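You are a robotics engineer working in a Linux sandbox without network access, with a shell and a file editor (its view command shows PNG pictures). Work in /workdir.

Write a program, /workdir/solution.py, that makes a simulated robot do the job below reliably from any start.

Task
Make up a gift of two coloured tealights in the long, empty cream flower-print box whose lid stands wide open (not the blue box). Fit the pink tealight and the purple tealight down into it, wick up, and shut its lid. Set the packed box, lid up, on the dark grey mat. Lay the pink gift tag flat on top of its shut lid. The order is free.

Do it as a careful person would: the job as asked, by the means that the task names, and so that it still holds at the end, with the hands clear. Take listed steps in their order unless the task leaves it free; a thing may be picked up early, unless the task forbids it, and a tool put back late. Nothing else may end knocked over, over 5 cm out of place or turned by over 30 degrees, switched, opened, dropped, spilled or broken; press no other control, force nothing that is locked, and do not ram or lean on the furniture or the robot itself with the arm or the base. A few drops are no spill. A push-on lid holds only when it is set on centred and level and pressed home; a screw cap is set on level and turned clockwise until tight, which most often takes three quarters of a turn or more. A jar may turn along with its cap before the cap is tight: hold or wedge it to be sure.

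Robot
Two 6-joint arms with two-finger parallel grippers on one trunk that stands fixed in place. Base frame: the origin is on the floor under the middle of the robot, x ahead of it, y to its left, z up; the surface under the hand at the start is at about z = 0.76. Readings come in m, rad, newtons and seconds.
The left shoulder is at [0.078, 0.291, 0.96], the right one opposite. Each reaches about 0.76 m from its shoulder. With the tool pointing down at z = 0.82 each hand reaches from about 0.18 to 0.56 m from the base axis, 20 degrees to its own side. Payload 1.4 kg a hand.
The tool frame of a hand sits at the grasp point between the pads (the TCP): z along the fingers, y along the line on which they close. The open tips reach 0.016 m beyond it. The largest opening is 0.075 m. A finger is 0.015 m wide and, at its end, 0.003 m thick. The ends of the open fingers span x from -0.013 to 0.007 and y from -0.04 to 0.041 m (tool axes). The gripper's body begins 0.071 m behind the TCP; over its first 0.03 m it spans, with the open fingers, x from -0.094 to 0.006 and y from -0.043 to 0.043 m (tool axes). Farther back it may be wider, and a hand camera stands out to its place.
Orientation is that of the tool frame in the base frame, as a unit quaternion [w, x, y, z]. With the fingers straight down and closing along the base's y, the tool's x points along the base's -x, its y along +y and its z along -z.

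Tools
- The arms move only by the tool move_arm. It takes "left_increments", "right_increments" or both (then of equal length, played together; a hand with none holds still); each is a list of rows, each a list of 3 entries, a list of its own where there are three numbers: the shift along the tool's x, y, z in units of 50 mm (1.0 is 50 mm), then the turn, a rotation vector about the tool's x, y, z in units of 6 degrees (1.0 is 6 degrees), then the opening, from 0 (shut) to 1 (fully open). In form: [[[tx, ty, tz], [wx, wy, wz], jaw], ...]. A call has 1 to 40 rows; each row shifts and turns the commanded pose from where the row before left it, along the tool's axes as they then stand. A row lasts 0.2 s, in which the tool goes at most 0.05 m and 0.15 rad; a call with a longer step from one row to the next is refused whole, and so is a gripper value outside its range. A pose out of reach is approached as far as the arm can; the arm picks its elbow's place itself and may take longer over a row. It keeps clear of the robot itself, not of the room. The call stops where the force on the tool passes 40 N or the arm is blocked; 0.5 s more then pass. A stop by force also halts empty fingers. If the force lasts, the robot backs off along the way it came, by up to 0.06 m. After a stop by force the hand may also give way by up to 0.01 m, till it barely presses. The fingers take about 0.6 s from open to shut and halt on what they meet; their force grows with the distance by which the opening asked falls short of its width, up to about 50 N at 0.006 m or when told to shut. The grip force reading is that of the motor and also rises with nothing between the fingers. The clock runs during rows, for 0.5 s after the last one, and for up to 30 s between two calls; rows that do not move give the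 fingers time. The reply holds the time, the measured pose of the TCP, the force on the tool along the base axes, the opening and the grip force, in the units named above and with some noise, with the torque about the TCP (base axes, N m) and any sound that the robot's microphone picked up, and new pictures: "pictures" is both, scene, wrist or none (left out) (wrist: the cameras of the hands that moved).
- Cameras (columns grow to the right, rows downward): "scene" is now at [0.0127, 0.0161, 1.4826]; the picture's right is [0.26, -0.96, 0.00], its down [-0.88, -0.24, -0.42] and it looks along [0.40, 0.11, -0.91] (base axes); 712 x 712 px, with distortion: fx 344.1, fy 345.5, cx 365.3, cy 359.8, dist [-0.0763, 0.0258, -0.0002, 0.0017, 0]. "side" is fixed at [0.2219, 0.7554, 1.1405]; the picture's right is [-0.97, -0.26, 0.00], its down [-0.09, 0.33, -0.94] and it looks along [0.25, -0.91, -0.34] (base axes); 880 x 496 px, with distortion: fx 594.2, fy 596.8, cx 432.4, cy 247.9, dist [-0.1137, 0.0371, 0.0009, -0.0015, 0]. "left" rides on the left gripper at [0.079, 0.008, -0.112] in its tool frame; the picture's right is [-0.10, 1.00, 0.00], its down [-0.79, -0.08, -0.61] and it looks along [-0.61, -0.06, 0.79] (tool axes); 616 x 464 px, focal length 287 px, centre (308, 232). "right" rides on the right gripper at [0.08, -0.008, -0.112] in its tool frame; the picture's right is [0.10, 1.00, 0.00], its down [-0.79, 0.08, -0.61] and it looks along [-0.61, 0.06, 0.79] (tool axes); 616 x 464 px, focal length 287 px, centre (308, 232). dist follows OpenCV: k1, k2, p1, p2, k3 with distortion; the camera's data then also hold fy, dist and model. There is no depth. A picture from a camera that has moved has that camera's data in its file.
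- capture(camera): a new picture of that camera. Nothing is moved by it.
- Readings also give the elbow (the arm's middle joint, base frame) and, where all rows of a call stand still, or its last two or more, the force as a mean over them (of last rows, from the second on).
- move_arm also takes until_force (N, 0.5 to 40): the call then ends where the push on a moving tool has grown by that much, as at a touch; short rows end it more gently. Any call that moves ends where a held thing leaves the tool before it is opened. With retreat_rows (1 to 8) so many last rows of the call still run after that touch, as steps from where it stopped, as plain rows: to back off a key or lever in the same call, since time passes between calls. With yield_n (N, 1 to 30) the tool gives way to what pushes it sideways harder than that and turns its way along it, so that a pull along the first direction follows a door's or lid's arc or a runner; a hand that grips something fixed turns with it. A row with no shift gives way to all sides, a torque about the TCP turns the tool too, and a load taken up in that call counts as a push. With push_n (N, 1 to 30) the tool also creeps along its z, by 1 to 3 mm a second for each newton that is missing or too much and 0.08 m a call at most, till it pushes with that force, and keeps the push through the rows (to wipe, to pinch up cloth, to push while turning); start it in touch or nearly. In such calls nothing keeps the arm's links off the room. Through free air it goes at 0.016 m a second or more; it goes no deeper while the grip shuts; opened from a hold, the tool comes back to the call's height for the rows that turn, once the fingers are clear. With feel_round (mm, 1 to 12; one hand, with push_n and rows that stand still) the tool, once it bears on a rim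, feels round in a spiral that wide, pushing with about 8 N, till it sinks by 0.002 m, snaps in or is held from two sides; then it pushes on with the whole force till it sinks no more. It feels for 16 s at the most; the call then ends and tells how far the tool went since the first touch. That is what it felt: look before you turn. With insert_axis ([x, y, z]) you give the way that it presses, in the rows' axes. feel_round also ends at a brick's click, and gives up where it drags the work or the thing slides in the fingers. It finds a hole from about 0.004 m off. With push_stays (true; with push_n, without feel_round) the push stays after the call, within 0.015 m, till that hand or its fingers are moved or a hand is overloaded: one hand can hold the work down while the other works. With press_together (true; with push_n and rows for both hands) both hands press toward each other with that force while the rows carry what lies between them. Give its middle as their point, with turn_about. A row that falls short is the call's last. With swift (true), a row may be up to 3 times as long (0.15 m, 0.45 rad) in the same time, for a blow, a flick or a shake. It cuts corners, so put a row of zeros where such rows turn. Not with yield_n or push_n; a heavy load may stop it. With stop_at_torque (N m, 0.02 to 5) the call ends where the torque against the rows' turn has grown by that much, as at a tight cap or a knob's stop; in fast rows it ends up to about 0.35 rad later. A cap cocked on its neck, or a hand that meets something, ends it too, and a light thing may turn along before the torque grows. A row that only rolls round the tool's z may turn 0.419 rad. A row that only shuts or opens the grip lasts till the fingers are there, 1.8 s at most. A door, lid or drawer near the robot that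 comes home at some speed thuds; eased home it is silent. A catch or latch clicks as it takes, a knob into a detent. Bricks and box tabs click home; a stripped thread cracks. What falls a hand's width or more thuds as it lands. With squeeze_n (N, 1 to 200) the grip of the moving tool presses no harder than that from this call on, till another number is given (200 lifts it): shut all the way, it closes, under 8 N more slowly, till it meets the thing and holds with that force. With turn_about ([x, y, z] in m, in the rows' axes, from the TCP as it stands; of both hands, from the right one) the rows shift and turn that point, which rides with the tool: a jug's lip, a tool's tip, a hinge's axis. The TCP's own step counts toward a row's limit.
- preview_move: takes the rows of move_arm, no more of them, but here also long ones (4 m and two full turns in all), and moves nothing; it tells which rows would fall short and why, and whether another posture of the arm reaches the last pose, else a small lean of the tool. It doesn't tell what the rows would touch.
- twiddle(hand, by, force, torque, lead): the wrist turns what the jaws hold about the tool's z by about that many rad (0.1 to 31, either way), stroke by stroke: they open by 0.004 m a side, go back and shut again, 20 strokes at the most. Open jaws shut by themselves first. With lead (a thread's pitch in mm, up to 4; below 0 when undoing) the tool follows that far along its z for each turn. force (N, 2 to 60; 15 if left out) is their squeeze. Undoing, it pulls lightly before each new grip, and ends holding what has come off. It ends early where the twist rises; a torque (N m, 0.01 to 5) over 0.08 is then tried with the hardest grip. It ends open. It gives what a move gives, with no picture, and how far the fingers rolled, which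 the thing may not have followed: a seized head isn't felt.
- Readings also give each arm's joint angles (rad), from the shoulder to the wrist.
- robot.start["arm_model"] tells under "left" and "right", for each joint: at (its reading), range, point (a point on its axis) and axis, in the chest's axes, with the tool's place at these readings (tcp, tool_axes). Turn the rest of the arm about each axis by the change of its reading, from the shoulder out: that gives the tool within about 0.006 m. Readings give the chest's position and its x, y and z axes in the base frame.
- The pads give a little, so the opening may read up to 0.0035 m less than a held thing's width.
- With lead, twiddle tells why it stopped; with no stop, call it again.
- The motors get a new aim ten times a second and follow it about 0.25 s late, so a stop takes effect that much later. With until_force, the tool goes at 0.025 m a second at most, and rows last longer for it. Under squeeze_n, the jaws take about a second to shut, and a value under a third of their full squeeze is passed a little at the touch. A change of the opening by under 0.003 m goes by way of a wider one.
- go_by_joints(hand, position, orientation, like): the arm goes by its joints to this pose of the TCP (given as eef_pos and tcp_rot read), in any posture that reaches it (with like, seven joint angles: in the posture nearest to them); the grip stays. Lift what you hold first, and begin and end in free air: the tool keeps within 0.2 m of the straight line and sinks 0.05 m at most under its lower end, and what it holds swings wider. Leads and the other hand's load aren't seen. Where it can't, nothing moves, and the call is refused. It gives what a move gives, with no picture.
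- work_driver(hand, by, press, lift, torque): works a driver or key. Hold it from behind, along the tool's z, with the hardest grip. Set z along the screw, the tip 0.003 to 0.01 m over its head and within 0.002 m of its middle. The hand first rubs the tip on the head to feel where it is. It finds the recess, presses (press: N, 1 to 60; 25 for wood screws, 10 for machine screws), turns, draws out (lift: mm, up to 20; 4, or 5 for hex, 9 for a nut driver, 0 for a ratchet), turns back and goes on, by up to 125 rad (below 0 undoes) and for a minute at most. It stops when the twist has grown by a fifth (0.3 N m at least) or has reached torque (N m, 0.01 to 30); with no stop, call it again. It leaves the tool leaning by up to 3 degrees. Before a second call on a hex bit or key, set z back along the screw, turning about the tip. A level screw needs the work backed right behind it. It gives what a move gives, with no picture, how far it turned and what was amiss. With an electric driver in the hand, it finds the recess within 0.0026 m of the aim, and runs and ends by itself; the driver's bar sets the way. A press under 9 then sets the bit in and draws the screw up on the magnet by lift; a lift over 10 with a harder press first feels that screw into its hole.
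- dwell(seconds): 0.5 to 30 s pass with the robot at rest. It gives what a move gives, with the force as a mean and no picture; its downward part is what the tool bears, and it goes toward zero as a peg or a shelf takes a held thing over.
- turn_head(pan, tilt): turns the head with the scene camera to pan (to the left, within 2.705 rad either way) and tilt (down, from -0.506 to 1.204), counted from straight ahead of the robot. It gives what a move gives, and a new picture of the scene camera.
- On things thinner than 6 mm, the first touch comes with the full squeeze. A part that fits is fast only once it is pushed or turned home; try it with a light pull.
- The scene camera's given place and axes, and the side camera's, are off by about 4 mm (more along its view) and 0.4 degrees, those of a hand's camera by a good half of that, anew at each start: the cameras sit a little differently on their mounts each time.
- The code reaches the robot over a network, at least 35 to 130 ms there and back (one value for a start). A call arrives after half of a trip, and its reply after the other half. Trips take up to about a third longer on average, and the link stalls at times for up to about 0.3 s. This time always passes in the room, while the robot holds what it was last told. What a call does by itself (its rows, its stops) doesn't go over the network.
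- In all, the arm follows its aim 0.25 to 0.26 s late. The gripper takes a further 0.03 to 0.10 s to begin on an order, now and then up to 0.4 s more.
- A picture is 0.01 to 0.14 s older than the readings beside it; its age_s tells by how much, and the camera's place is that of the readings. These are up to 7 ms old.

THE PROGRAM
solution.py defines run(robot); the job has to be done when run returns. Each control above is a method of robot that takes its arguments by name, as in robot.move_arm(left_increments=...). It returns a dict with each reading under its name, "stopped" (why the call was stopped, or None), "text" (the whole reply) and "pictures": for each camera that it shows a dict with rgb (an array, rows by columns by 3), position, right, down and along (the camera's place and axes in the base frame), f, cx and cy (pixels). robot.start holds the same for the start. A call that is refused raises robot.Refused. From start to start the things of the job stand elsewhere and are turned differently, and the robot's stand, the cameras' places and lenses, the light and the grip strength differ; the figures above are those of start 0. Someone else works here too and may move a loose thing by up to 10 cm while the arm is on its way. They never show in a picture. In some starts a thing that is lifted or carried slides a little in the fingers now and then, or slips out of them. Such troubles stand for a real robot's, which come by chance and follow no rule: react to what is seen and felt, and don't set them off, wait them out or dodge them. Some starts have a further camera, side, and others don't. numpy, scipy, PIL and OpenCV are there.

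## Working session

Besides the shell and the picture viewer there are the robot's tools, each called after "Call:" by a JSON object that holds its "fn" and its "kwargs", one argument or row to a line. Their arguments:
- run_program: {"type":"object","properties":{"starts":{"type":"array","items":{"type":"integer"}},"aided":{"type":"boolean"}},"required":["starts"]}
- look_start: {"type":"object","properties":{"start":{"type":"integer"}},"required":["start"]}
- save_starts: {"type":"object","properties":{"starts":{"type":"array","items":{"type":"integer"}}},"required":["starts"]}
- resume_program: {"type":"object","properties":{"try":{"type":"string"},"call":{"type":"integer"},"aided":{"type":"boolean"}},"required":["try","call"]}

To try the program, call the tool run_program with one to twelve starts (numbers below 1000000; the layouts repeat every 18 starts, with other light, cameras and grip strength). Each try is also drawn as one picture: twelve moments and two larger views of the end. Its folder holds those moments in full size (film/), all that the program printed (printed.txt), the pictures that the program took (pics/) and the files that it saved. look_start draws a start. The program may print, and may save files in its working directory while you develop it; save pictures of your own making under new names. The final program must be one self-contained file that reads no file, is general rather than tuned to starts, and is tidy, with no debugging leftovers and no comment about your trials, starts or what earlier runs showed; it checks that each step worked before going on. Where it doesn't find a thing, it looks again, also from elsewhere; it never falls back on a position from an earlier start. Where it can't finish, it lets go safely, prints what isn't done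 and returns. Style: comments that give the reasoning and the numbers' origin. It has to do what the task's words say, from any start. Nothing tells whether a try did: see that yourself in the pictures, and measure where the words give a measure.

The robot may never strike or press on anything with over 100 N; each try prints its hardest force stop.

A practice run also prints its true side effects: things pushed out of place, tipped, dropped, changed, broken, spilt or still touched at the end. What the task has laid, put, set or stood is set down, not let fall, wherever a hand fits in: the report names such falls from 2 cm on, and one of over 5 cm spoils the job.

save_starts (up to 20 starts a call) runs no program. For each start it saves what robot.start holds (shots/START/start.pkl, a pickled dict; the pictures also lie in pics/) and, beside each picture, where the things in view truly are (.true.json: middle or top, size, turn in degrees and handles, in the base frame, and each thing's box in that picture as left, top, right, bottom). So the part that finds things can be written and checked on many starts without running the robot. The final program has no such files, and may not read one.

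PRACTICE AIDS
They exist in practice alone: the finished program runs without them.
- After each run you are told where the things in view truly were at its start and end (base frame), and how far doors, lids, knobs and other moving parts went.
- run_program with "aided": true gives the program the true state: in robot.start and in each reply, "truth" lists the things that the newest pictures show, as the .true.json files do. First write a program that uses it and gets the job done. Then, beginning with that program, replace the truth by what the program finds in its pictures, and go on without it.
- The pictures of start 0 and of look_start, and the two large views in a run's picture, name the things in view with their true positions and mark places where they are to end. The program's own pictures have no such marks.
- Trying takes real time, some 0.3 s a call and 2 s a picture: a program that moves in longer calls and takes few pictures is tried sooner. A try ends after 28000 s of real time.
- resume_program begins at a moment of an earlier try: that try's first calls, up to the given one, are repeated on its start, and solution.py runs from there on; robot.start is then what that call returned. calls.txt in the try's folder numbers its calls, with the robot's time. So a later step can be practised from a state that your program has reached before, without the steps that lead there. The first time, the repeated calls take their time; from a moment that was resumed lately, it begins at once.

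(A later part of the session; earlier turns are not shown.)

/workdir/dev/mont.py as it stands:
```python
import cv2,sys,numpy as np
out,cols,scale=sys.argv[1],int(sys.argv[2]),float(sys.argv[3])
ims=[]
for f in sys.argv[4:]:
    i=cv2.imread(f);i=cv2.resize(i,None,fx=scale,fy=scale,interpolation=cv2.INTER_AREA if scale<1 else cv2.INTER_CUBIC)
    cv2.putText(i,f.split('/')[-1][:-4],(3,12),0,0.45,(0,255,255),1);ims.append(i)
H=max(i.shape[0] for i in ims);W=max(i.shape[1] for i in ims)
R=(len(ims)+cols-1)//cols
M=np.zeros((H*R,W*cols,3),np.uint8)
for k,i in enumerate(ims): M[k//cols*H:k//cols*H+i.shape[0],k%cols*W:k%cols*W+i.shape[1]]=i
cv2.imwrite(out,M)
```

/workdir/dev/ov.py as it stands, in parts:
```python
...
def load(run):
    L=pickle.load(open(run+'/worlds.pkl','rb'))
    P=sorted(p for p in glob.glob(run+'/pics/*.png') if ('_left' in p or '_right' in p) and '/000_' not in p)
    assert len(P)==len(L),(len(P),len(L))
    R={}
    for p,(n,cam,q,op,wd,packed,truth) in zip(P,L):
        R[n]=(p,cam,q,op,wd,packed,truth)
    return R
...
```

Call:
{"fn": "run_program", "kwargs": {
  "starts": [1012,1013,1014,1015,1016,1017,1018,1019,1020,1021,1022,1023]
}}

```text
start 1012: the program ran to its end; ended at 311 s after 113 calls; force stops 0; side effects: none; picture: runs/060_start1012/film.png
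truly, at the start (base frame, m): tealight middle [0.469, -0.071, 0.772], turned -54.0 degrees; flowered gift box top [0.485, 0.055, 0.766], turned 99.0 degrees; tealight middle [0.549, 0.249, 0.767], turned -168.0 degrees; flowered gift box lid middle [0.455, 0.05, 0.805], turned to 120.2 degrees (shut 0.0, open 135.0); flowered gift box middle [0.485, 0.055, 0.774], turned 99.0 degrees; piercing mat top [0.31, 0.044, 0.769], turned 77.0 degrees; chipboard tag middle [0.246, -0.11, 0.761], turned 150.0 degrees; piercing mat middle [0.31, 0.044, 0.764], turned 80.0 degrees; peach paper sheet middle [0.495, -0.4, 0.76], its own corners [[0.417, -0.298, 0.761], [0.425, -0.508, 0.76], [0.573, -0.502, 0.76], [0.565, -0.292, 0.76]], 100% lying open; ribbon middle [0.55, 0.137, 0.771], its own corners [[0.52, 0.152, 0.776], [0.52, 0.152, 0.767], [0.531, 0.107, 0.767], [0.53, 0.107, 0.776]], 13% lying open; peach ribbon spool middle [0.552, 0.137, 0.771], turned -90.0 degrees; powdered tag middle [0.455, -0.625, 0.761], turned -85.0 degrees; chipboard tag middle [0.465, 0.4, 0.761], turned -82.0 degrees; grid pad middle [0.57, 0.002, 0.762], turned -90.0 degrees; paper piercer middle [0.582, 0.034, 0.77], turned -64.0 degrees; bone folder middle [0.529, -0.106, 0.768], turned -148.0 degrees
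truly, at the end (base frame, m): tealight middle [0.28, 0.061, 0.777], turned -40.0 degrees; flowered gift box top [0.31, 0.043, 0.77], turned -30.0 degrees; tealight middle [0.336, 0.029, 0.777], turned -108.0 degrees; flowered gift box lid middle [0.309, 0.041, 0.788], turned to -0.0 degrees (shut 0.0, open 135.0); flowered gift box middle [0.31, 0.043, 0.778], turned -30.0 degrees; piercing mat top [0.31, 0.044, 0.769], turned 76.0 degrees; chipboard tag middle [0.306, 0.047, 0.79], turned 150.0 degrees; powdered tag middle [0.455, -0.625, 0.761], turned -85.0 degrees; score board middle [0.5, 0.604, 0.767], turned -90.0 degrees; chipboard tag middle [0.465, 0.4, 0.761], turned -82.0 degrees; peach paper sheet middle [0.495, -0.4, 0.76], its own corners [[0.417, -0.298, 0.761], [0.425, -0.508, 0.76], [0.573, -0.502, 0.76], [0.565, -0.292, 0.76]], 100% lying open; heat tile middle [0.5, -0.76, 0.763], turned -90.0 degrees
truly, parts that move: flowered gift box lid turns from 0 (shut) to 135 (open) degrees: 120.2 at the start, -0 to 133.4 on the way, -0 at the end
The gift is made up.

start 1013: the program ran to its end; ended at 341 s after 135 calls; force stops 0; side effects: none; picture: runs/060_start1013/film.png
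truly, at the start (base frame, m): tealight middle [0.505, -0.063, 0.772], turned -91.0 degrees; flowered gift box top [0.535, 0.055, 0.766], turned 99.0 degrees; tealight middle [0.564, 0.304, 0.767], turned 171.0 degrees; flowered gift box lid middle [0.505, 0.05, 0.805], turned to 120.2 degrees (shut 0.0, open 135.0); flowered gift box middle [0.535, 0.055, 0.774], turned 99.0 degrees; piercing mat top [0.288, 0.065, 0.769], turned 13.0 degrees; chipboard tag middle [0.259, -0.065, 0.761], turned 104.0 degrees; piercing mat middle [0.288, 0.065, 0.764], turned 17.0 degrees; peach paper sheet middle [0.545, -0.4, 0.76], its own corners [[0.467, -0.298, 0.761], [0.475, -0.508, 0.76], [0.623, -0.502, 0.76], [0.615, -0.293, 0.76]], 100% lying open; powdered tag middle [0.505, -0.625, 0.761], turned -85.0 degrees; ribbon middle [0.6, 0.137, 0.771], its own corners [[0.57, 0.152, 0.776], [0.57, 0.152, 0.767], [0.581, 0.107, 0.767], [0.58, 0.107, 0.776]], 13% lying open; peach ribbon spool middle [0.602, 0.137, 0.771], turned -90.0 degrees; chipboard tag middle [0.515, 0.4, 0.761], turned -82.0 degrees; rubber stamp middle [0.68, -0.44, 0.773], turned -80.0 degrees; glue stick middle [0.69, -0.53, 0.808], turned -90.0 degrees
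truly, at the end (base frame, m): tealight middle [0.263, 0.091, 0.777], turned -71.0 degrees; flowered gift box top [0.288, 0.066, 0.77], turned -43.0 degrees; tealight middle [0.31, 0.047, 0.777], turned -146.0 degrees; flowered gift box lid middle [0.287, 0.065, 0.788], turned to -0.0 degrees (shut 0.0, open 135.0); flowered gift box middle [0.288, 0.066, 0.778], turned -43.0 degrees; piercing mat top [0.288, 0.065, 0.769], turned 13.0 degrees; chipboard tag middle [0.29, 0.066, 0.79], turned 137.0 degrees; powdered tag middle [0.505, -0.625, 0.761], turned -85.0 degrees; chipboard tag middle [0.515, 0.4, 0.761], turned -82.0 degrees
truly, parts that move: flowered gift box lid turns from 0 (shut) to 135 (open) degrees: 120.2 at the start, -0 to 126.1 on the way, -0 at the end
Looking afresh: the left arm stopped: stopped in row 7 (left hand): the held thing left the tool; the commanded pose is now the measured one
The gift is made up.

start 1014: the program ran to its end; ended at 345 s after 127 calls; force stops 0; side effects: none; picture: runs/060_start1014/film.png
truly, at the start (base frame, m): tealight middle [0.536, -0.114, 0.772], turned 169.0 degrees; flowered gift box top [0.535, 0.005, 0.766], turned 99.0 degrees; tealight middle [0.485, 0.218, 0.767], turned 173.0 degrees; flowered gift box lid middle [0.505, 0.0, 0.805], turned to 120.2 degrees (shut 0.0, open 135.0); flowered gift box middle [0.535, 0.005, 0.774], turned 99.0 degrees; piercing mat top [0.29, 0.095, 0.769], turned -166.0 degrees; chipboard tag middle [0.308, -0.238, 0.761], turned 10.0 degrees; piercing mat middle [0.29, 0.095, 0.764], turned -162.0 degrees; peach paper sheet middle [0.545, -0.45, 0.76], its own corners [[0.467, -0.348, 0.761], [0.475, -0.558, 0.76], [0.623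, -0.552, 0.76], [0.615, -0.343, 0.76]], 100% lying open; ribbon middle [0.6, 0.087, 0.771], its own corners [[0.57, 0.102, 0.776], [0.57, 0.102, 0.767], [0.581, 0.057, 0.767], [0.58, 0.057, 0.776]], 13% lying open; peach ribbon spool middle [0.602, 0.087, 0.771], turned -90.0 degrees; chipboard tag middle [0.515, 0.35, 0.761], turned -82.0 degrees; powdered tag middle [0.505, -0.675, 0.761], turned -85.0 degrees; grid pad middle [0.62, -0.048, 0.762], turned -90.0 degrees; paper piercer middle [0.632, -0.016, 0.77], turned -64.0 degrees; chipboard tag middle [0.59, 0.36, 0.761], turned -96.0 degrees
truly, at the end (base frame, m): tealight middle [0.263, 0.125, 0.777], turned -178.0 degrees; flowered gift box top [0.287, 0.098, 0.77], turned -46.0 degrees; tealight middle [0.309, 0.077, 0.777], turned -125.0 degrees; flowered gift box lid middle [0.286, 0.097, 0.788], turned to -0.0 degrees (shut 0.0, open 135.0); flowered gift box middle [0.287, 0.098, 0.778], turned -46.0 degrees; piercing mat top [0.29, 0.095, 0.769], turned -166.0 degrees; chipboard tag middle [0.287, 0.098, 0.79], turned -46.0 degrees; powdered tag middle [0.505, -0.675, 0.761], turned -85.0 degrees
truly, parts that move: flowered gift box lid turns from 0 (shut) to 135 (open) degrees: 120.2 at the start, -0 to 129.7 on the way, -0 at the end; green gift box lid turns from 0 (shut) to 135 (open) degrees: -0 at the start, -0 to -0 on the way, -0 at the end
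Looking afresh: the right arm stopped: stopped in row 12 (right hand): the held thing left the tool; the commanded pose is now the measured one
The gift is made up.

start 1015: the program ran to its end; ended at 326 s after 121 calls; force stops 0; side effects: none; picture: runs/060_start1015/film.png
truly, at the start (base frame, m): tealight middle [0.505, -0.065, 0.772], turned 175.0 degrees; flowered gift box top [0.485, 0.055, 0.766], turned 99.0 degrees; tealight middle [0.5, 0.253, 0.767], turned 160.0 degrees; flowered gift box lid middle [0.455, 0.05, 0.805], turned to 120.2 degrees (shut 0.0, open 135.0); flowered gift box middle [0.485, 0.055, 0.774], turned 99.0 degrees; piercing mat top [0.299, 0.052, 0.769], turned -159.0 degrees; chipboard tag middle [0.249, -0.162, 0.761], turned 99.0 degrees; piercing mat middle [0.299, 0.052, 0.764], turned -155.0 degrees; ribbon middle [0.55, 0.137, 0.771], its own corners [[0.52, 0.152, 0.776], [0.52, 0.152, 0.767], [0.531, 0.107, 0.767], [0.53, 0.107, 0.776]], 13% lying open; peach ribbon spool middle [0.552, 0.137, 0.771], turned -90.0 degrees; chipboard tag middle [0.465, 0.4, 0.761], turned -82.0 degrees; peach paper sheet middle [0.495, -0.4, 0.76], its own corners [[0.417, -0.298, 0.761], [0.425, -0.508, 0.76], [0.573, -0.502, 0.76], [0.565, -0.293, 0.76]], 100% lying open; chipboard tag middle [0.54, 0.41, 0.761], turned -96.0 degrees; paper piercer middle [0.582, 0.034, 0.77], turned -64.0 degrees; grid pad middle [0.57, 0.002, 0.762], turned -90.0 degrees; powdered tag middle [0.455, -0.625, 0.761], turned -85.0 degrees
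truly, at the end (base frame, m): tealight middle [0.279, 0.077, 0.777], turned -171.0 degrees; flowered gift box top [0.301, 0.052, 0.77], turned -47.0 degrees; tealight middle [0.324, 0.027, 0.777], turned -143.0 degrees; flowered gift box lid middle [0.299, 0.05, 0.788], turned to -0.0 degrees (shut 0.0, open 135.0); flowered gift box middle [0.301, 0.052, 0.778], turned -47.0 degrees; piercing mat top [0.299, 0.052, 0.769], turned -159.0 degrees; chipboard tag middle [0.302, 0.052, 0.79], turned 134.0 degrees; powdered tag middle [0.455, -0.625, 0.761], turned -85.0 degrees; score board middle [0.5, 0.604, 0.767], turned -90.0 degrees; chipboard tag middle [0.465, 0.4, 0.761], turned -82.0 degrees; peach paper sheet middle [0.495, -0.4, 0.76], its own corners [[0.417, -0.298, 0.761], [0.425, -0.508, 0.76], [0.573, -0.502, 0.76], [0.565, -0.293, 0.76]], 100% lying open
truly, parts that move: flowered gift box lid turns from 0 (shut) to 135 (open) degrees: 120.2 at the start, -0 to 135 on the way, -0 at the end
The gift is made up.

start 1016: the program ran to its end; ended at 366 s after 138 calls; force stops 0; side effects: none; picture: runs/060_start1016/film.png
truly, at the start (base frame, m): tealight middle [0.449, 0.195, 0.772], turned -36.0 degrees; flowered gift box top [0.375, 0.311, 0.766], turned 144.0 degrees; tealight middle [0.249, 0.53, 0.767], turned 150.0 degrees; flowered gift box lid middle [0.357, 0.287, 0.805], turned to 120.2 degrees (shut 0.0, open 135.0); flowered gift box middle [0.375, 0.311, 0.774], turned 144.0 degrees; piercing mat top [0.201, 0.125, 0.769], turned 57.0 degrees; chipboard tag middle [0.302, -0.046, 0.761], turned -17.0 degrees; ribbon middle [0.362, 0.415, 0.771], its own corners [[0.331, 0.405, 0.776], [0.331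, 0.405, 0.767], [0.37, 0.38, 0.767], [0.37, 0.38, 0.776]], 13% lying open; peach ribbon spool middle [0.363, 0.417, 0.771], turned -45.0 degrees; piercing mat middle [0.201, 0.125, 0.764], turned 61.0 degrees; bead pot lid middle [0.355, 0.578, 0.784], turned -45.0 degrees; bead pot middle [0.357, 0.58, 0.773], turned -45.0 degrees; paper piercer middle [0.458, 0.365, 0.77], turned -19.0 degrees; chipboard tag middle [0.116, 0.541, 0.761], turned -37.0 degrees; grid pad middle [0.472, 0.334, 0.762], turned -45.0 degrees; chipboard tag middle [0.162, 0.601, 0.761], turned -51.0 degrees
truly, at the end (base frame, m): tealight middle [0.226, 0.097, 0.777], turned -170.0 degrees; flowered gift box top [0.218, 0.127, 0.77], turned 105.0 degrees; tealight middle [0.207, 0.163, 0.777], turned -76.0 degrees; flowered gift box lid middle [0.22, 0.127, 0.788], turned to -0.0 degrees (shut 0.0, open 135.0); flowered gift box middle [0.218, 0.127, 0.778], turned 105.0 degrees; piercing mat top [0.201, 0.125, 0.769], turned 57.0 degrees; chipboard tag middle [0.218, 0.126, 0.79], turned -75.0 degrees; chipboard tag middle [0.116, 0.541, 0.761], turned -37.0 degrees; chipboard tag middle [0.162, 0.601, 0.761], turned -51.0 degrees; bead pot lid middle [0.355, 0.578, 0.784], turned -45.0 degrees; bead pot middle [0.357, 0.58, 0.773], turned -45.0 degrees; chipboard tag middle [0.148, 0.757, 0.761], turned -49.0 degrees; score board middle [-0.003, 0.71, 0.767], turned -45.0 degrees; peach ribbon spool middle [0.363, 0.417, 0.771], turned -45.0 degrees; ribbon middle [0.362, 0.415, 0.771], its own corners [[0.331, 0.405, 0.776], [0.331, 0.405, 0.767], [0.37, 0.38, 0.767], [0.37, 0.38, 0.776]], 13% lying open; punch lever middle [0.387, 0.791, 0.834], turned to -0.0 degrees (shut 0.0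, open 20.0)
truly, parts that move: flowered gift box lid turns from 0 (shut) to 135 (open) degrees: 120.2 at the start, -0 to 135 on the way, -0 at the end; punch lever turns from 0 (shut) to 20 (open) degrees: -0 at the start, -0 to -0 on the way, -0 at the end
The gift is made up.

start 1017: the program ran to its end; ended at 533 s after 226 calls; force stops 0; side effects: none; picture: runs/060_start1017/film.png
truly, at the start (base frame, m): tealight middle [0.551, -0.133, 0.772], turned -30.0 degrees; flowered gift box top [0.558, -0.012, 0.766], turned 90.0 degrees; tealight middle [0.496, 0.157, 0.767], turned 58.0 degrees; flowered gift box lid middle [0.528, -0.012, 0.805], turned to 120.9 degrees (shut 0.0, open 135.0); flowered gift box middle [0.558, -0.012, 0.774], turned 90.0 degrees; piercing mat top [0.383, -0.039, 0.769], turned -90.0 degrees; chipboard tag middle [0.422, -0.205, 0.761], turned 17.0 degrees; piercing mat middle [0.383, -0.039, 0.764], turned -86.0 degrees; peach paper sheet middle [0.595, -0.45, 0.76], its own corners [[0.517, -0.348, 0.761], [0.525, -0.558, 0.76], [0.673, -0.552, 0.76], [0.665, -0.343, 0.76]], 100% lying open; powdered tag middle [0.555, -0.675, 0.761], turned -85.0 degrees; ribbon middle [0.65, 0.087, 0.771], its own corners [[0.62, 0.102, 0.776], [0.62, 0.102, 0.767], [0.631, 0.057, 0.767], [0.63, 0.057, 0.776]], 13% lying open; peach ribbon spool middle [0.652, 0.087, 0.771], turned -90.0 degrees
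truly, at the end (base frame, m): tealight middle [0.4, -0.063, 0.777], turned 163.0 degrees; flowered gift box top [0.379, -0.042, 0.77], turned 135.0 degrees; tealight middle [0.352, -0.014, 0.777], turned -47.0 degrees; flowered gift box lid middle [0.381, -0.04, 0.788], turned to -0.0 degrees (shut 0.0, open 135.0); flowered gift box middle [0.379, -0.042, 0.778], turned 135.0 degrees; piercing mat top [0.383, -0.039, 0.769], turned -90.0 degrees; chipboard tag middle [0.379, -0.042, 0.79], turned -45.0 degrees
truly, parts that move: flowered gift box lid turns from 0 (shut) to 135 (open) degrees: 120.9 at the start, -0 to 134.6 on the way, -0 at the end; press crank turns from 0 (shut) to 360 (open) degrees: -0 at the start, -0 to -0 on the way, -0 at the end
Looking afresh: the right arm stopped: stopped in row 12 (right hand): the held thing left the tool; the commanded pose is now the measured one
Looking afresh: the left arm stopped: stopped in row 5 (left hand): the held thing left the tool; the commanded pose is now the measured one
The gift is made up.

start 1018: the program ran to its end; ended at 322 s after 120 calls; force stops 0; side effects: none; picture: runs/060_start1018/film.png
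truly, at the start (base frame, m): tealight middle [0.505, -0.08, 0.772], turned -81.0 degrees; flowered gift box top [0.535, 0.055, 0.766], turned 99.0 degrees; tealight middle [0.628, 0.331, 0.767], turned 129.0 degrees; flowered gift box lid middle [0.505, 0.05, 0.805], turned to 120.2 degrees (shut 0.0, open 135.0); flowered gift box middle [0.535, 0.055, 0.774], turned 99.0 degrees; piercing mat top [0.312, 0.04, 0.769], turned 88.0 degrees; chipboard tag middle [0.413, -0.183, 0.761], turned -10.0 degrees; piercing mat middle [0.312, 0.04, 0.764], turned 92.0 degrees; ribbon middle [0.6, 0.137, 0.771], its own corners [[0.57, 0.152, 0.776], [0.57, 0.152, 0.767], [0.581, 0.107, 0.767], [0.58, 0.107, 0.776]], 13% lying open; peach ribbon spool middle [0.602, 0.137, 0.771], turned -90.0 degrees; chipboard tag middle [0.515, 0.4, 0.761], turned -82.0 degrees; peach paper sheet middle [0.545, -0.4, 0.76], its own corners [[0.467, -0.298, 0.761], [0.475, -0.508, 0.76], [0.623, -0.502, 0.76], [0.615, -0.293, 0.76]], 100% lying open; powdered tag middle [0.505, -0.625, 0.761], turned -85.0 degrees; chipboard tag middle [0.59, 0.41, 0.761], turned -96.0 degrees; paper piercer middle [0.632, 0.034, 0.77], turned -64.0 degrees; grid pad middle [0.62, 0.002, 0.762], turned -90.0 degrees
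truly, at the end (base frame, m): tealight middle [0.29, 0.061, 0.777], turned -61.0 degrees; flowered gift box top [0.312, 0.038, 0.77], turned -46.0 degrees; tealight middle [0.337, 0.015, 0.777], turned 173.0 degrees; flowered gift box lid middle [0.311, 0.037, 0.788], turned to -0.0 degrees (shut 0.0, open 135.0); flowered gift box middle [0.312, 0.038, 0.778], turned -46.0 degrees; piercing mat top [0.312, 0.04, 0.769], turned 88.0 degrees; chipboard tag middle [0.313, 0.04, 0.79], turned -46.0 degrees; powdered tag middle [0.505, -0.625, 0.761], turned -85.0 degrees
truly, parts that move: flowered gift box lid turns from 0 (shut) to 135 (open) degrees: 120.2 at the start, -0 to 124.2 on the way, -0 at the end; punch lever turns from 0 (shut) to 20 (open) degrees: -0 at the start, -0 to -0 on the way, -0 at the end
The gift is made up.

start 1019: the program ran to its end; ended at 330 s after 118 calls; force stops 0; side effects: none; picture: runs/060_start1019/film.png
truly, at the start (base frame, m): tealight middle [0.515, -0.069, 0.772], turned 41.0 degrees; flowered gift box top [0.485, 0.055, 0.766], turned 99.0 degrees; tealight middle [0.415, 0.28, 0.767], turned 1.0 degrees; flowered gift box lid middle [0.455, 0.05, 0.805], turned to 120.2 degrees (shut 0.0, open 135.0); flowered gift box middle [0.485, 0.055, 0.774], turned 99.0 degrees; piercing mat top [0.279, 0.166, 0.769], turned -136.0 degrees; chipboard tag middle [0.281, 0.011, 0.761], turned -32.0 degrees; piercing mat middle [0.279, 0.166, 0.764], turned -132.0 degrees; peach paper sheet middle [0.495, -0.4, 0.76], its own corners [[0.417, -0.298, 0.761], [0.425, -0.508, 0.76], [0.573, -0.502, 0.76], [0.565, -0.293, 0.76]], 100% lying open; ribbon middle [0.55, 0.137, 0.771], its own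 corners [[0.52, 0.152, 0.776], [0.52, 0.152, 0.767], [0.531, 0.107, 0.767], [0.53, 0.107, 0.776]], 13% lying open; peach ribbon spool middle [0.552, 0.137, 0.771], turned -90.0 degrees; powdered tag middle [0.455, -0.625, 0.761], turned -85.0 degrees; chipboard tag middle [0.465, 0.4, 0.761], turned -82.0 degrees; paper piercer middle [0.582, 0.034, 0.77], turned -64.0 degrees; grid pad middle [0.57, 0.002, 0.762], turned -90.0 degrees; rubber stamp middle [0.63, -0.44, 0.773], turned -80.0 degrees
truly, at the end (base frame, m): tealight middle [0.308, 0.146, 0.777], turned 69.0 degrees; flowered gift box top [0.277, 0.162, 0.77], turned -29.0 degrees; tealight middle [0.249, 0.178, 0.777], turned 107.0 degrees; flowered gift box lid middle [0.275, 0.16, 0.788], turned to -0.0 degrees (shut 0.0, open 135.0); flowered gift box middle [0.277, 0.162, 0.778], turned -29.0 degrees; piercing mat top [0.279, 0.166, 0.769], turned -136.0 degrees; chipboard tag middle [0.279, 0.163, 0.79], turned -28.0 degrees; powdered tag middle [0.455, -0.625, 0.761], turned -85.0 degrees; chipboard tag middle [0.465, 0.4, 0.761], turned -82.0 degrees; score board middle [0.5, 0.604, 0.767], turned -90.0 degrees; peach paper sheet middle [0.495, -0.4, 0.76], its own corners [[0.417, -0.298, 0.761], [0.425, -0.508, 0.76], [0.573, -0.502, 0.76], [0.565, -0.293, 0.76]], 100% lying open
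truly, parts that move: flowered gift box lid turns from 0 (shut) to 135 (open) degrees: 120.2 at the start, -0 to 135 on the way, -0 at the end; green gift box lid turns from 0 (shut) to 135 (open) degrees: -0 at the start, -0 to -0 on the way, -0 at the end
The gift is made up.

start 1020: the program ran to its end; ended at 312 s after 117 calls; force stops 0; side effects: none; picture: runs/060_start1020/film.png
truly, at the start (base frame, m): tealight middle [0.511, -0.118, 0.772], turned -130.0 degrees; flowered gift box top [0.535, 0.005, 0.766], turned 99.0 degrees; tealight middle [0.616, 0.258, 0.767], turned 136.0 degrees; flowered gift box lid middle [0.505, 0.0, 0.805], turned to 120.2 degrees (shut 0.0, open 135.0); flowered gift box middle [0.535, 0.005, 0.774], turned 99.0 degrees; piercing mat top [0.342, 0.154, 0.769], turned 154.0 degrees; chipboard tag middle [0.312, -0.112, 0.761], turned -147.0 degrees; piercing mat middle [0.342, 0.154, 0.764], turned 158.0 degrees; peach paper sheet middle [0.545, -0.45, 0.76], its own corners [[0.467, -0.348, 0.761], [0.475, -0.558, 0.76], [0.623, -0.552, 0.76], [0.615, -0.343, 0.76]], 100% lying open; ribbon middle [0.6, 0.087, 0.771], its own corners [[0.57, 0.102, 0.776], [0.57, 0.102, 0.767], [0.581, 0.057, 0.767], [0.58, 0.057, 0.776]], 13% lying open; peach ribbon spool middle [0.602, 0.087, 0.771], turned -90.0 degrees; chipboard tag middle [0.515, 0.35, 0.761], turned -82.0 degrees; powdered tag middle [0.505, -0.675, 0.761], turned -85.0 degrees; chipboard tag middle [0.59, 0.36, 0.761], turned -96.0 degrees; grid pad middle [0.62, -0.048, 0.762], turned -90.0 degrees; paper piercer middle [0.632, -0.016, 0.77], turned -64.0 degrees
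truly, at the end (base frame, m): tealight middle [0.37, 0.139, 0.777], turned -123.0 degrees; flowered gift box top [0.342, 0.156, 0.77], turned -31.0 degrees; tealight middle [0.315, 0.173, 0.777], turned -164.0 degrees; flowered gift box lid middle [0.341, 0.153, 0.788], turned to -0.0 degrees (shut 0.0, open 135.0); flowered gift box middle [0.342, 0.156, 0.778], turned -31.0 degrees; piercing mat top [0.342, 0.154, 0.769], turned 154.0 degrees; chipboard tag middle [0.344, 0.155, 0.79], turned 149.0 degrees; powdered tag middle [0.505, -0.675, 0.761], turned -85.0 degrees; score board middle [0.55, 0.554, 0.767], turned -90.0 degrees
truly, parts that move: flowered gift box lid turns from 0 (shut) to 135 (open) degrees: 120.2 at the start, -0 to 123.1 on the way, -0 at the end; green gift box lid turns from 0 (shut) to 135 (open) degrees: -0 at the start, -0 to -0 on the way, -0 at the end; punch lever turns from 0 (shut) to 20 (open) degrees: -0 at the start, -0 to -0 on the way, -0 at the end
The gift is made up.

start 1021: the program ran to its end; ended at 384 s after 147 calls; force stops 0; side effects: none; picture: runs/060_start1021/film.png
truly, at the start (base frame, m): tealight middle [0.559, -0.169, 0.772], turned -171.0 degrees; flowered gift box top [0.585, -0.045, 0.766], turned 99.0 degrees; tealight middle [0.488, 0.176, 0.767], turned -36.0 degrees; flowered gift box lid middle [0.555, -0.05, 0.805], turned to 120.2 degrees (shut 0.0, open 135.0); flowered gift box middle [0.585, -0.045, 0.774], turned 99.0 degrees; piercing mat top [0.318, 0.025, 0.769], turned -168.0 degrees; chipboard tag middle [0.286, -0.159, 0.761], turned 110.0 degrees; piercing mat middle [0.318, 0.025, 0.764], turned -164.0 degrees; chipboard tag middle [0.565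, 0.3, 0.761], turned -82.0 degrees; peach paper sheet middle [0.595, -0.5, 0.76], its own corners [[0.517, -0.398, 0.761], [0.525, -0.608, 0.76], [0.672, -0.602, 0.76], [0.665, -0.393, 0.76]], 100% lying open; ribbon middle [0.65, 0.037, 0.771], its own corners [[0.62, 0.052, 0.776], [0.62, 0.052, 0.767], [0.631, 0.007, 0.767], [0.63, 0.007, 0.776]], 13% lying open; peach ribbon spool middle [0.652, 0.037, 0.771], turned -90.0 degrees; chipboard tag middle [0.64, 0.31, 0.761], turned -96.0 degrees; powdered tag middle [0.555, -0.725, 0.761], turned -85.0 degrees
truly, at the end (base frame, m): tealight middle [0.31, 0.063, 0.777], turned -159.0 degrees; flowered gift box top [0.326, 0.037, 0.77], turned -60.0 degrees; tealight middle [0.343, 0.007, 0.777], turned 22.0 degrees; flowered gift box lid middle [0.324, 0.036, 0.788], turned to -0.0 degrees (shut 0.0, open 135.0); flowered gift box middle [0.326, 0.037, 0.778], turned -60.0 degrees; piercing mat top [0.318, 0.025, 0.769], turned -168.0 degrees; chipboard tag middle [0.324, 0.037, 0.79], turned -60.0 degrees
truly, parts that move: flowered gift box lid turns from 0 (shut) to 135 (open) degrees: 120.2 at the start, -0 to 135 on the way, -0 at the end
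Looking afresh: the right arm stopped: stopped in row 35 (right hand): the held thing left the tool; the commanded pose is now the measured one
Looking afresh: the right arm stopped: stopped in row 24 (right hand): the held thing left the tool; the commanded pose is now the measured one
The gift is made up.

start 1022: the program ran to its end; ended at 356 s after 131 calls; force stops 0; side effects: none; picture: runs/060_start1022/film.png
truly, at the start (base frame, m): tealight middle [0.529, -0.073, 0.772], turned 167.0 degrees; flowered gift box top [0.535, 0.055, 0.766], turned 99.0 degrees; tealight middle [0.453, 0.317, 0.767], turned 124.0 degrees; flowered gift box lid middle [0.505, 0.05, 0.805], turned to 120.2 degrees (shut 0.0, open 135.0); flowered gift box middle [0.535, 0.055, 0.774], turned 99.0 degrees; piercing mat top [0.342, 0.151, 0.769], turned 117.0 degrees; chipboard tag middle [0.411, -0.086, 0.761], turned 82.0 degrees; piercing mat middle [0.342, 0.151, 0.764], turned 121.0 degrees; peach paper sheet middle [0.545, -0.4, 0.76], its own corners [[0.467, -0.298, 0.761], [0.475, -0.508, 0.76], [0.623, -0.502, 0.76], [0.615, -0.293, 0.76]], 100% lying open; chipboard tag middle [0.515, 0.4, 0.761], turned -82.0 degrees; powdered tag middle [0.505, -0.625, 0.761], turned -85.0 degrees; ribbon middle [0.6, 0.137, 0.771], its own corners [[0.57, 0.152, 0.776], [0.57, 0.152, 0.767], [0.581, 0.107, 0.767], [0.58, 0.107, 0.776]], 13% lying open; peach ribbon spool middle [0.602, 0.137, 0.771], turned -90.0 degrees; chipboard tag middle [0.59, 0.41, 0.761], turned -96.0 degrees; rubber stamp middle [0.68, -0.44, 0.773], turned -80.0 degrees; paper piercer middle [0.632, 0.034, 0.77], turned -64.0 degrees
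truly, at the end (base frame, m): tealight middle [0.372, 0.145, 0.777], turned -138.0 degrees; flowered gift box top [0.342, 0.153, 0.77], turned -15.0 degrees; tealight middle [0.31, 0.162, 0.777], turned -161.0 degrees; flowered gift box lid middle [0.342, 0.15, 0.788], turned to -0.0 degrees (shut 0.0, open 135.0); flowered gift box middle [0.342, 0.153, 0.778], turned -15.0 degrees; piercing mat top [0.342, 0.151, 0.769], turned 117.0 degrees; chipboard tag middle [0.344, 0.152, 0.79], turned 165.0 degrees; powdered tag middle [0.505, -0.625, 0.761], turned -85.0 degrees; chipboard tag middle [0.515, 0.4, 0.761], turned -82.0 degrees; score board middle [0.55, 0.604, 0.767], turned -90.0 degrees
truly, parts that move: flowered gift box lid turns from 0 (shut) to 135 (open) degrees: 120.2 at the start, -0 to 135 on the way, -0 at the end; top small drawer cabinet drawer slides from 0 (shut) to 315 (open) mm: 0 at the start, 0 to 0 on the way, 0 at the end
Looking afresh: the right arm stopped: stopped in row 23 (right hand): the held thing left the tool; the commanded pose is now the measured one
The gift is made up.

start 1023: the program ran to its end; ended at 385 s after 137 calls; force stops 0; side effects: none; picture: runs/060_start1023/film.png
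truly, at the start (base frame, m): tealight middle [0.537, -0.075, 0.772], turned 9.0 degrees; flowered gift box top [0.509, 0.052, 0.766], turned 77.0 degrees; tealight middle [0.644, 0.338, 0.767], turned 102.0 degrees; flowered gift box lid middle [0.479, 0.058, 0.805], turned to 120.9 degrees (shut 0.0, open 135.0); flowered gift box middle [0.509, 0.052, 0.774], turned 77.0 degrees; piercing mat top [0.297, 0.127, 0.769], turned -79.0 degrees; chipboard tag middle [0.243, -0.029, 0.761], turned -109.0 degrees; piercing mat middle [0.297, 0.127, 0.764], turned -75.0 degrees; chipboard tag middle [0.515, 0.4, 0.761], turned -82.0 degrees; peach paper sheet middle [0.545, -0.4, 0.76], its own corners [[0.467, -0.298, 0.761], [0.475, -0.508, 0.76], [0.623, -0.502, 0.76], [0.615, -0.293, 0.76]], 100% lying open; ribbon middle [0.6, 0.137, 0.771], its own corners [[0.57, 0.152, 0.776], [0.57, 0.152, 0.767], [0.581, 0.107, 0.767], [0.58, 0.107, 0.776]], 13% lying open; peach ribbon spool middle [0.602, 0.137, 0.771], turned -90.0 degrees; powdered tag middle [0.505, -0.625, 0.761], turned -85.0 degrees; chipboard tag middle [0.59, 0.41, 0.761], turned -96.0 degrees; bead pot lid middle [0.71, 0.257, 0.784], turned -90.0 degrees; paper piercer middle [0.632, 0.034, 0.77], turned -64.0 degrees
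truly, at the end (base frame, m): tealight middle [0.325, 0.115, 0.777], turned 58.0 degrees; flowered gift box top [0.295, 0.122, 0.77], turned -15.0 degrees; tealight middle [0.26, 0.133, 0.777], turned 153.0 degrees; flowered gift box lid middle [0.295, 0.12, 0.788], turned to -0.0 degrees (shut 0.0, open 135.0); flowered gift box middle [0.295, 0.122, 0.778], turned -15.0 degrees; piercing mat top [0.297, 0.127, 0.769], turned -79.0 degrees; chipboard tag middle [0.296, 0.122, 0.79], turned 165.0 degrees; powdered tag middle [0.505, -0.625, 0.761], turned -85.0 degrees; chipboard tag middle [0.515, 0.4, 0.761], turned -82.0 degrees; score board middle [0.55, 0.604, 0.767], turned -90.0 degrees
truly, parts that move: flowered gift box lid turns from 0 (shut) to 135 (open) degrees: 120.9 at the start, -0 to 132.7 on the way, -0 at the end; green gift box lid turns from 0 (shut) to 135 (open) degrees: -0 at the start, -0 to -0 on the way, -0 at the end; punch lever turns from 0 (shut) to 20 (open) degrees: -0 at the start, -0 to -0 on the way, -0 at the end; punch pin slides from 0 (shut) to 7 (open) mm: -0 at the start, -0 to -0 on the way, -0 at the end
Looking afresh: the purple is not where it was
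The gift is made up.
```

```bash
cd /workdir; head -c 1200 runs/060_start1017/calls.txt; echo ...; for s in 1013 1014 1017 1021 1022; do echo "# $s"; grep -n -i -E "left the tool|squeeze" runs/060_start$s/calls.txt | cut -c1-200; done
```

```text
1 6.0 s move_arm
2 10.2 s move_arm
3 11.4 s turn_head
4 21.0 s move_arm
5 21.7 s move_arm
6 31.2 s move_arm
7 32.1 s move_arm
8 32.9 s move_arm
9 37.5 s move_arm
10 38.3 s move_arm
11 45.1 s move_arm
12 51.1 s move_arm
13 51.9 s move_arm
14 61.0 s move_arm
15 62.8 s move_arm
16 63.5 s move_arm
17 69.6 s move_arm
18 70.4 s move_arm
19 77.4 s move_arm
20 78.5 s turn_head
21 88.1 s move_arm
22 88.8 s move_arm
23 90.4 s move_arm
24 91.2 s move_arm
25 92.3 s move_arm
26 93.1 s move_arm
27 94.7 s move_arm
28 97.0 s move_arm
29 98.6 s move_arm
30 99.4 s move_arm
31 108.3 s move_arm
32 110.8 s move_arm
33 111.6 s move_arm
34 113.7 s move_arm
35 114.4 s move_arm
36 115.7 s move_arm
37 116.5 s move_arm
38 117.8 s move_arm
39 119.6 s move_arm
40 121.2 s move_arm
41 129.8 s move_arm
42 131.9 s move_arm
43 133.0 s turn_head
44 138.7 s move_arm
45 139.5 s move_arm
46 141.4 s move_arm
47 142.1 s move_arm
48 143.4 s move_arm
49 144.4 s move_arm
50 146.0 s move_arm
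51 148.9 s move_arm
52 150.7 s move_arm
53 151.5 s move_arm
54 160.5 s move_arm
55 163.8 s move_arm
56 164.6 s move_arm
57 167.1 s move_arm
58 167.8 s move_arm
59 169.6 s move_arm
60 170.4 s move_arm
61 172.6 s move_arm
62 174.3 s move_a...
# 1013
# 1014
# 1017
# 1021
# 1022
```

View /workdir/runs/060_start1017/film.png

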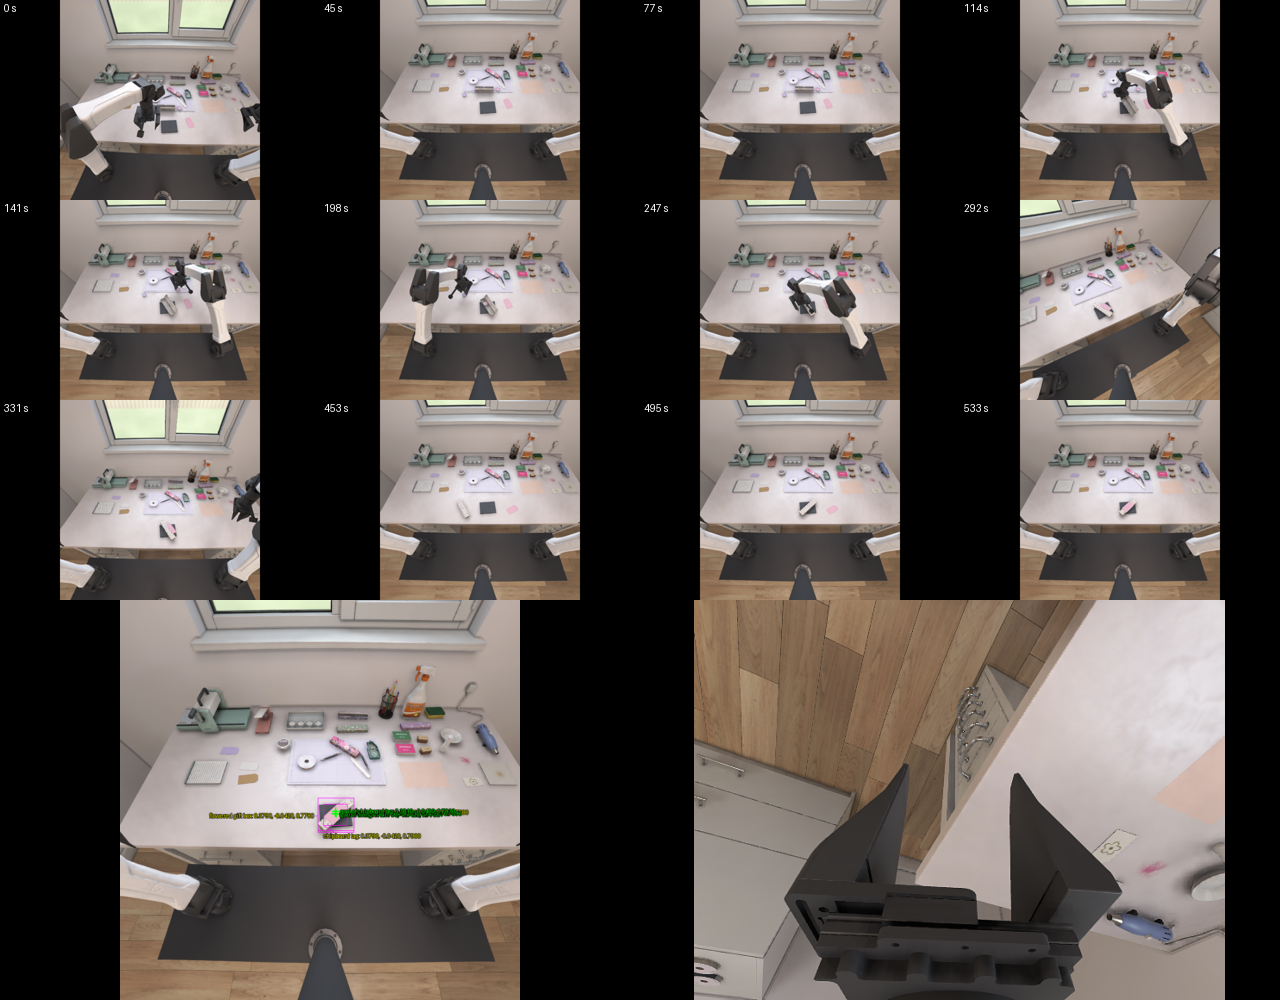

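```bash
cd /workdir && cat > dev/seq.py <<'EOF'
import cv2,glob,json,numpy as np,sys
rows=[]
for d in sys.argv[1:]:
    ims=[]
    for f in sorted(glob.glob(f'runs/{d}/pics/*_scene.png'))[2:]:
        j=json.load(open(f[:-4]+'.json'))
        if abs(j['right'][0])>0.1 or abs(j['along'][2]+0.867)>0.03: continue
        p=np.array([0.37,0.03,0.775])-np.array(j['position'])
        u=j['cx']+j['f']*p@j['right']/(p@j['along']); v=j['cy']+j['f']*p@j['down']/(p@j['along'])
        c=cv2.imread(f)[int(v)-80:int(v)+85,int(u)-115:int(u)+135]
        c=cv2.resize(c,None,fx=0.8,fy=0.8,interpolation=cv2.INTER_AREA)
        cv2.putText(c,d[9:]+' '+f.split('/')[-1][:3],(3,12),0,0.4,(0,0,255),1); ims.append(c)
    ims=ims[-9:]
    rows.append(np.hstack(ims+[ims[0]*0]*(9-len(ims))))
cv2.imwrite('v/m.png',np.vstack(rows))
EOF
python3 dev/seq.py 060_start1013 060_start1014 060_start1017 060_start1021 060_start1022 060_start1023
```

```text
(no output)
```

View /workdir/v/m.png

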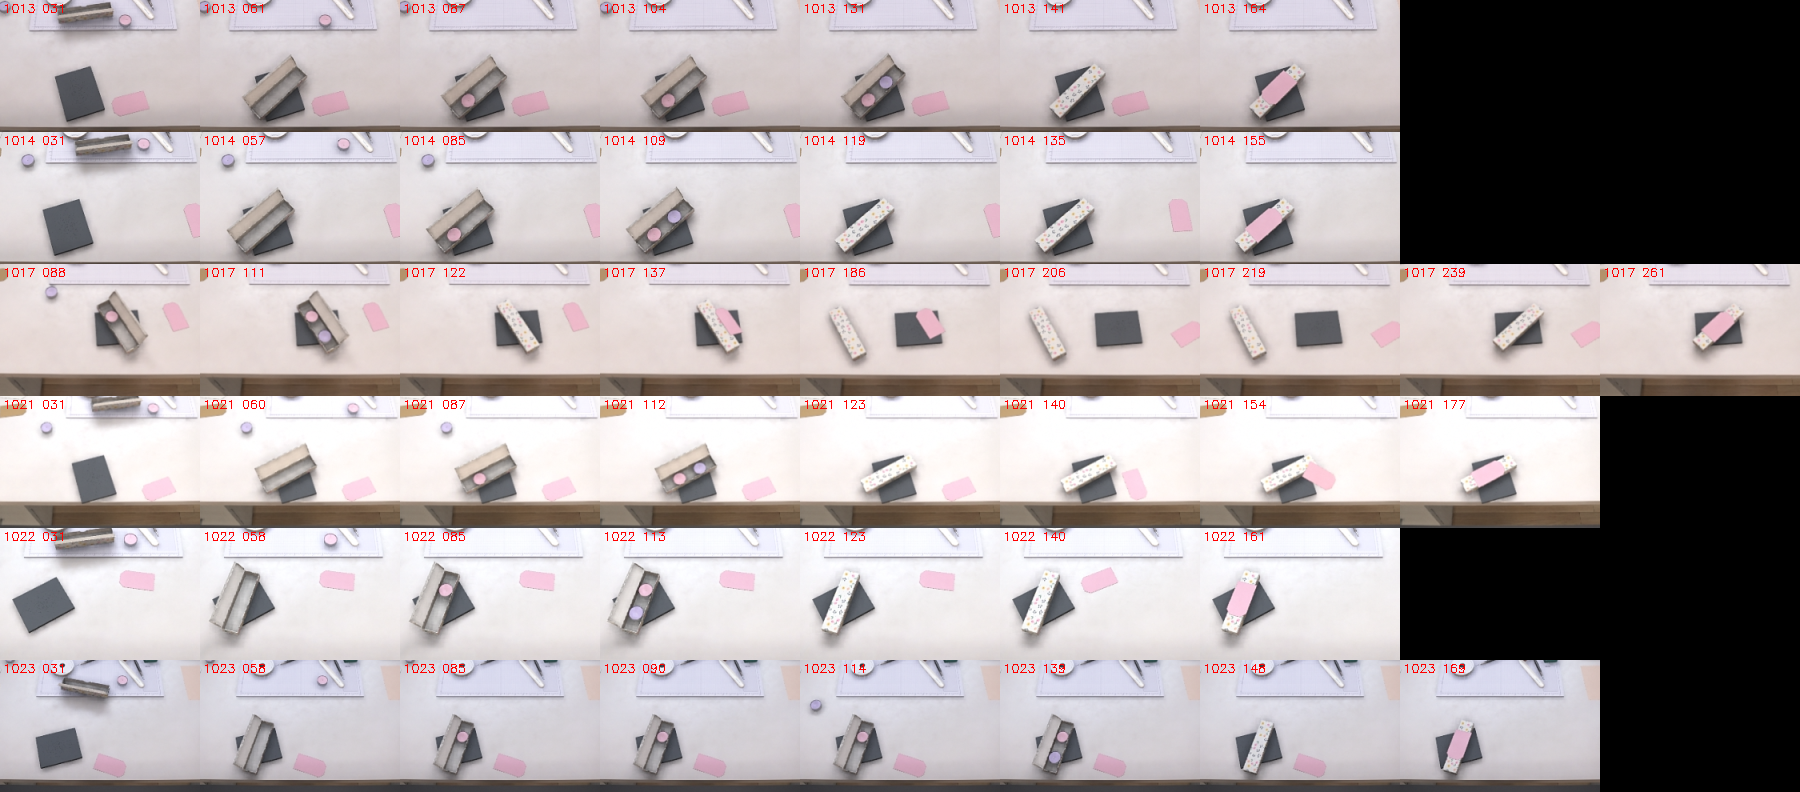

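```bash
cd /workdir && ls runs/060_start1013/pics/*.png | sed 's/.*\///' | awk '$0>"086" && $0<"118"' | tr '\n' ' '; cat runs/051_*/printed.txt | sort | uniq -c; python3 dev/mont.py v/m.png 4 0.6 $(ls runs/060_start1013/pics/*.png | awk -F/ '$NF>"086" && $NF<"112"')
```

```text
087_scene.png 089_left.png 091_left.png 098_left.png 104_scene.png 106_left.png 108_left.png 115_left.png       1 Looking afresh: the left arm stopped: stopped in row 11 (left hand): the held thing left the tool; the commanded pose is now the measured one
      1 Looking afresh: the left arm stopped: stopped in row 16 (left hand): the held thing left the tool; the commanded pose is now the measured one
      1 Looking afresh: the left arm stopped: stopped in row 5 (left hand): the held thing left the tool; the commanded pose is now the measured one
      1 Looking afresh: the pink is not where it was
      2 Looking afresh: the purple is not where it was
      1 Looking afresh: the right arm stopped: it fell short
      1 Looking afresh: the right arm stopped: stopped in row 1 (right hand): the held thing left the tool; the commanded pose is now the measured one
      1 Looking afresh: the right arm stopped: stopped in row 13 (right hand): the held thing left the tool; the commanded pose is now the measured one
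      1 Looking afresh: the right arm stopped: stopped in row 19 (right hand): the held thing left the tool; the commanded pose is now the measured one
      2 Looking afresh: the tag is not where it was
     12 The gift is made up.
```

View /workdir/v/m.png

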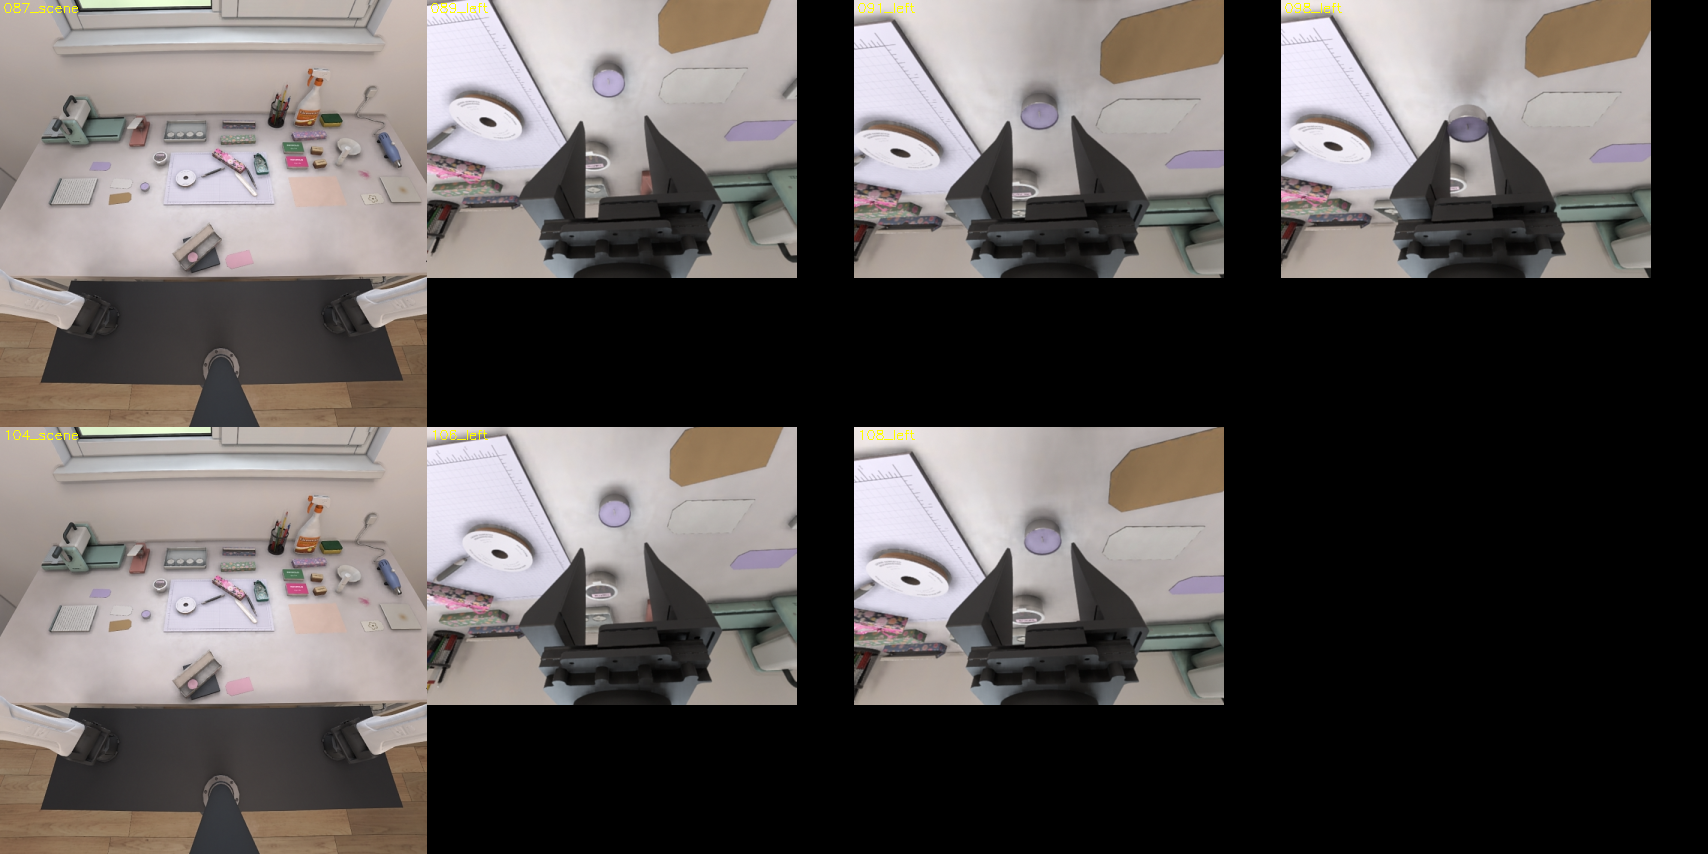

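```bash
cd /workdir && grep -c "left the tool" runs/051_*/printed.txt | grep -v ":0"; python3 dev/seq.py $(grep -l "left the tool" runs/051_*/printed.txt | cut -d/ -f2)
```

```text
runs/051_start1002/printed.txt:3
runs/051_start1006/printed.txt:1
runs/051_start1007/printed.txt:1
runs/051_start1008/printed.txt:1
```

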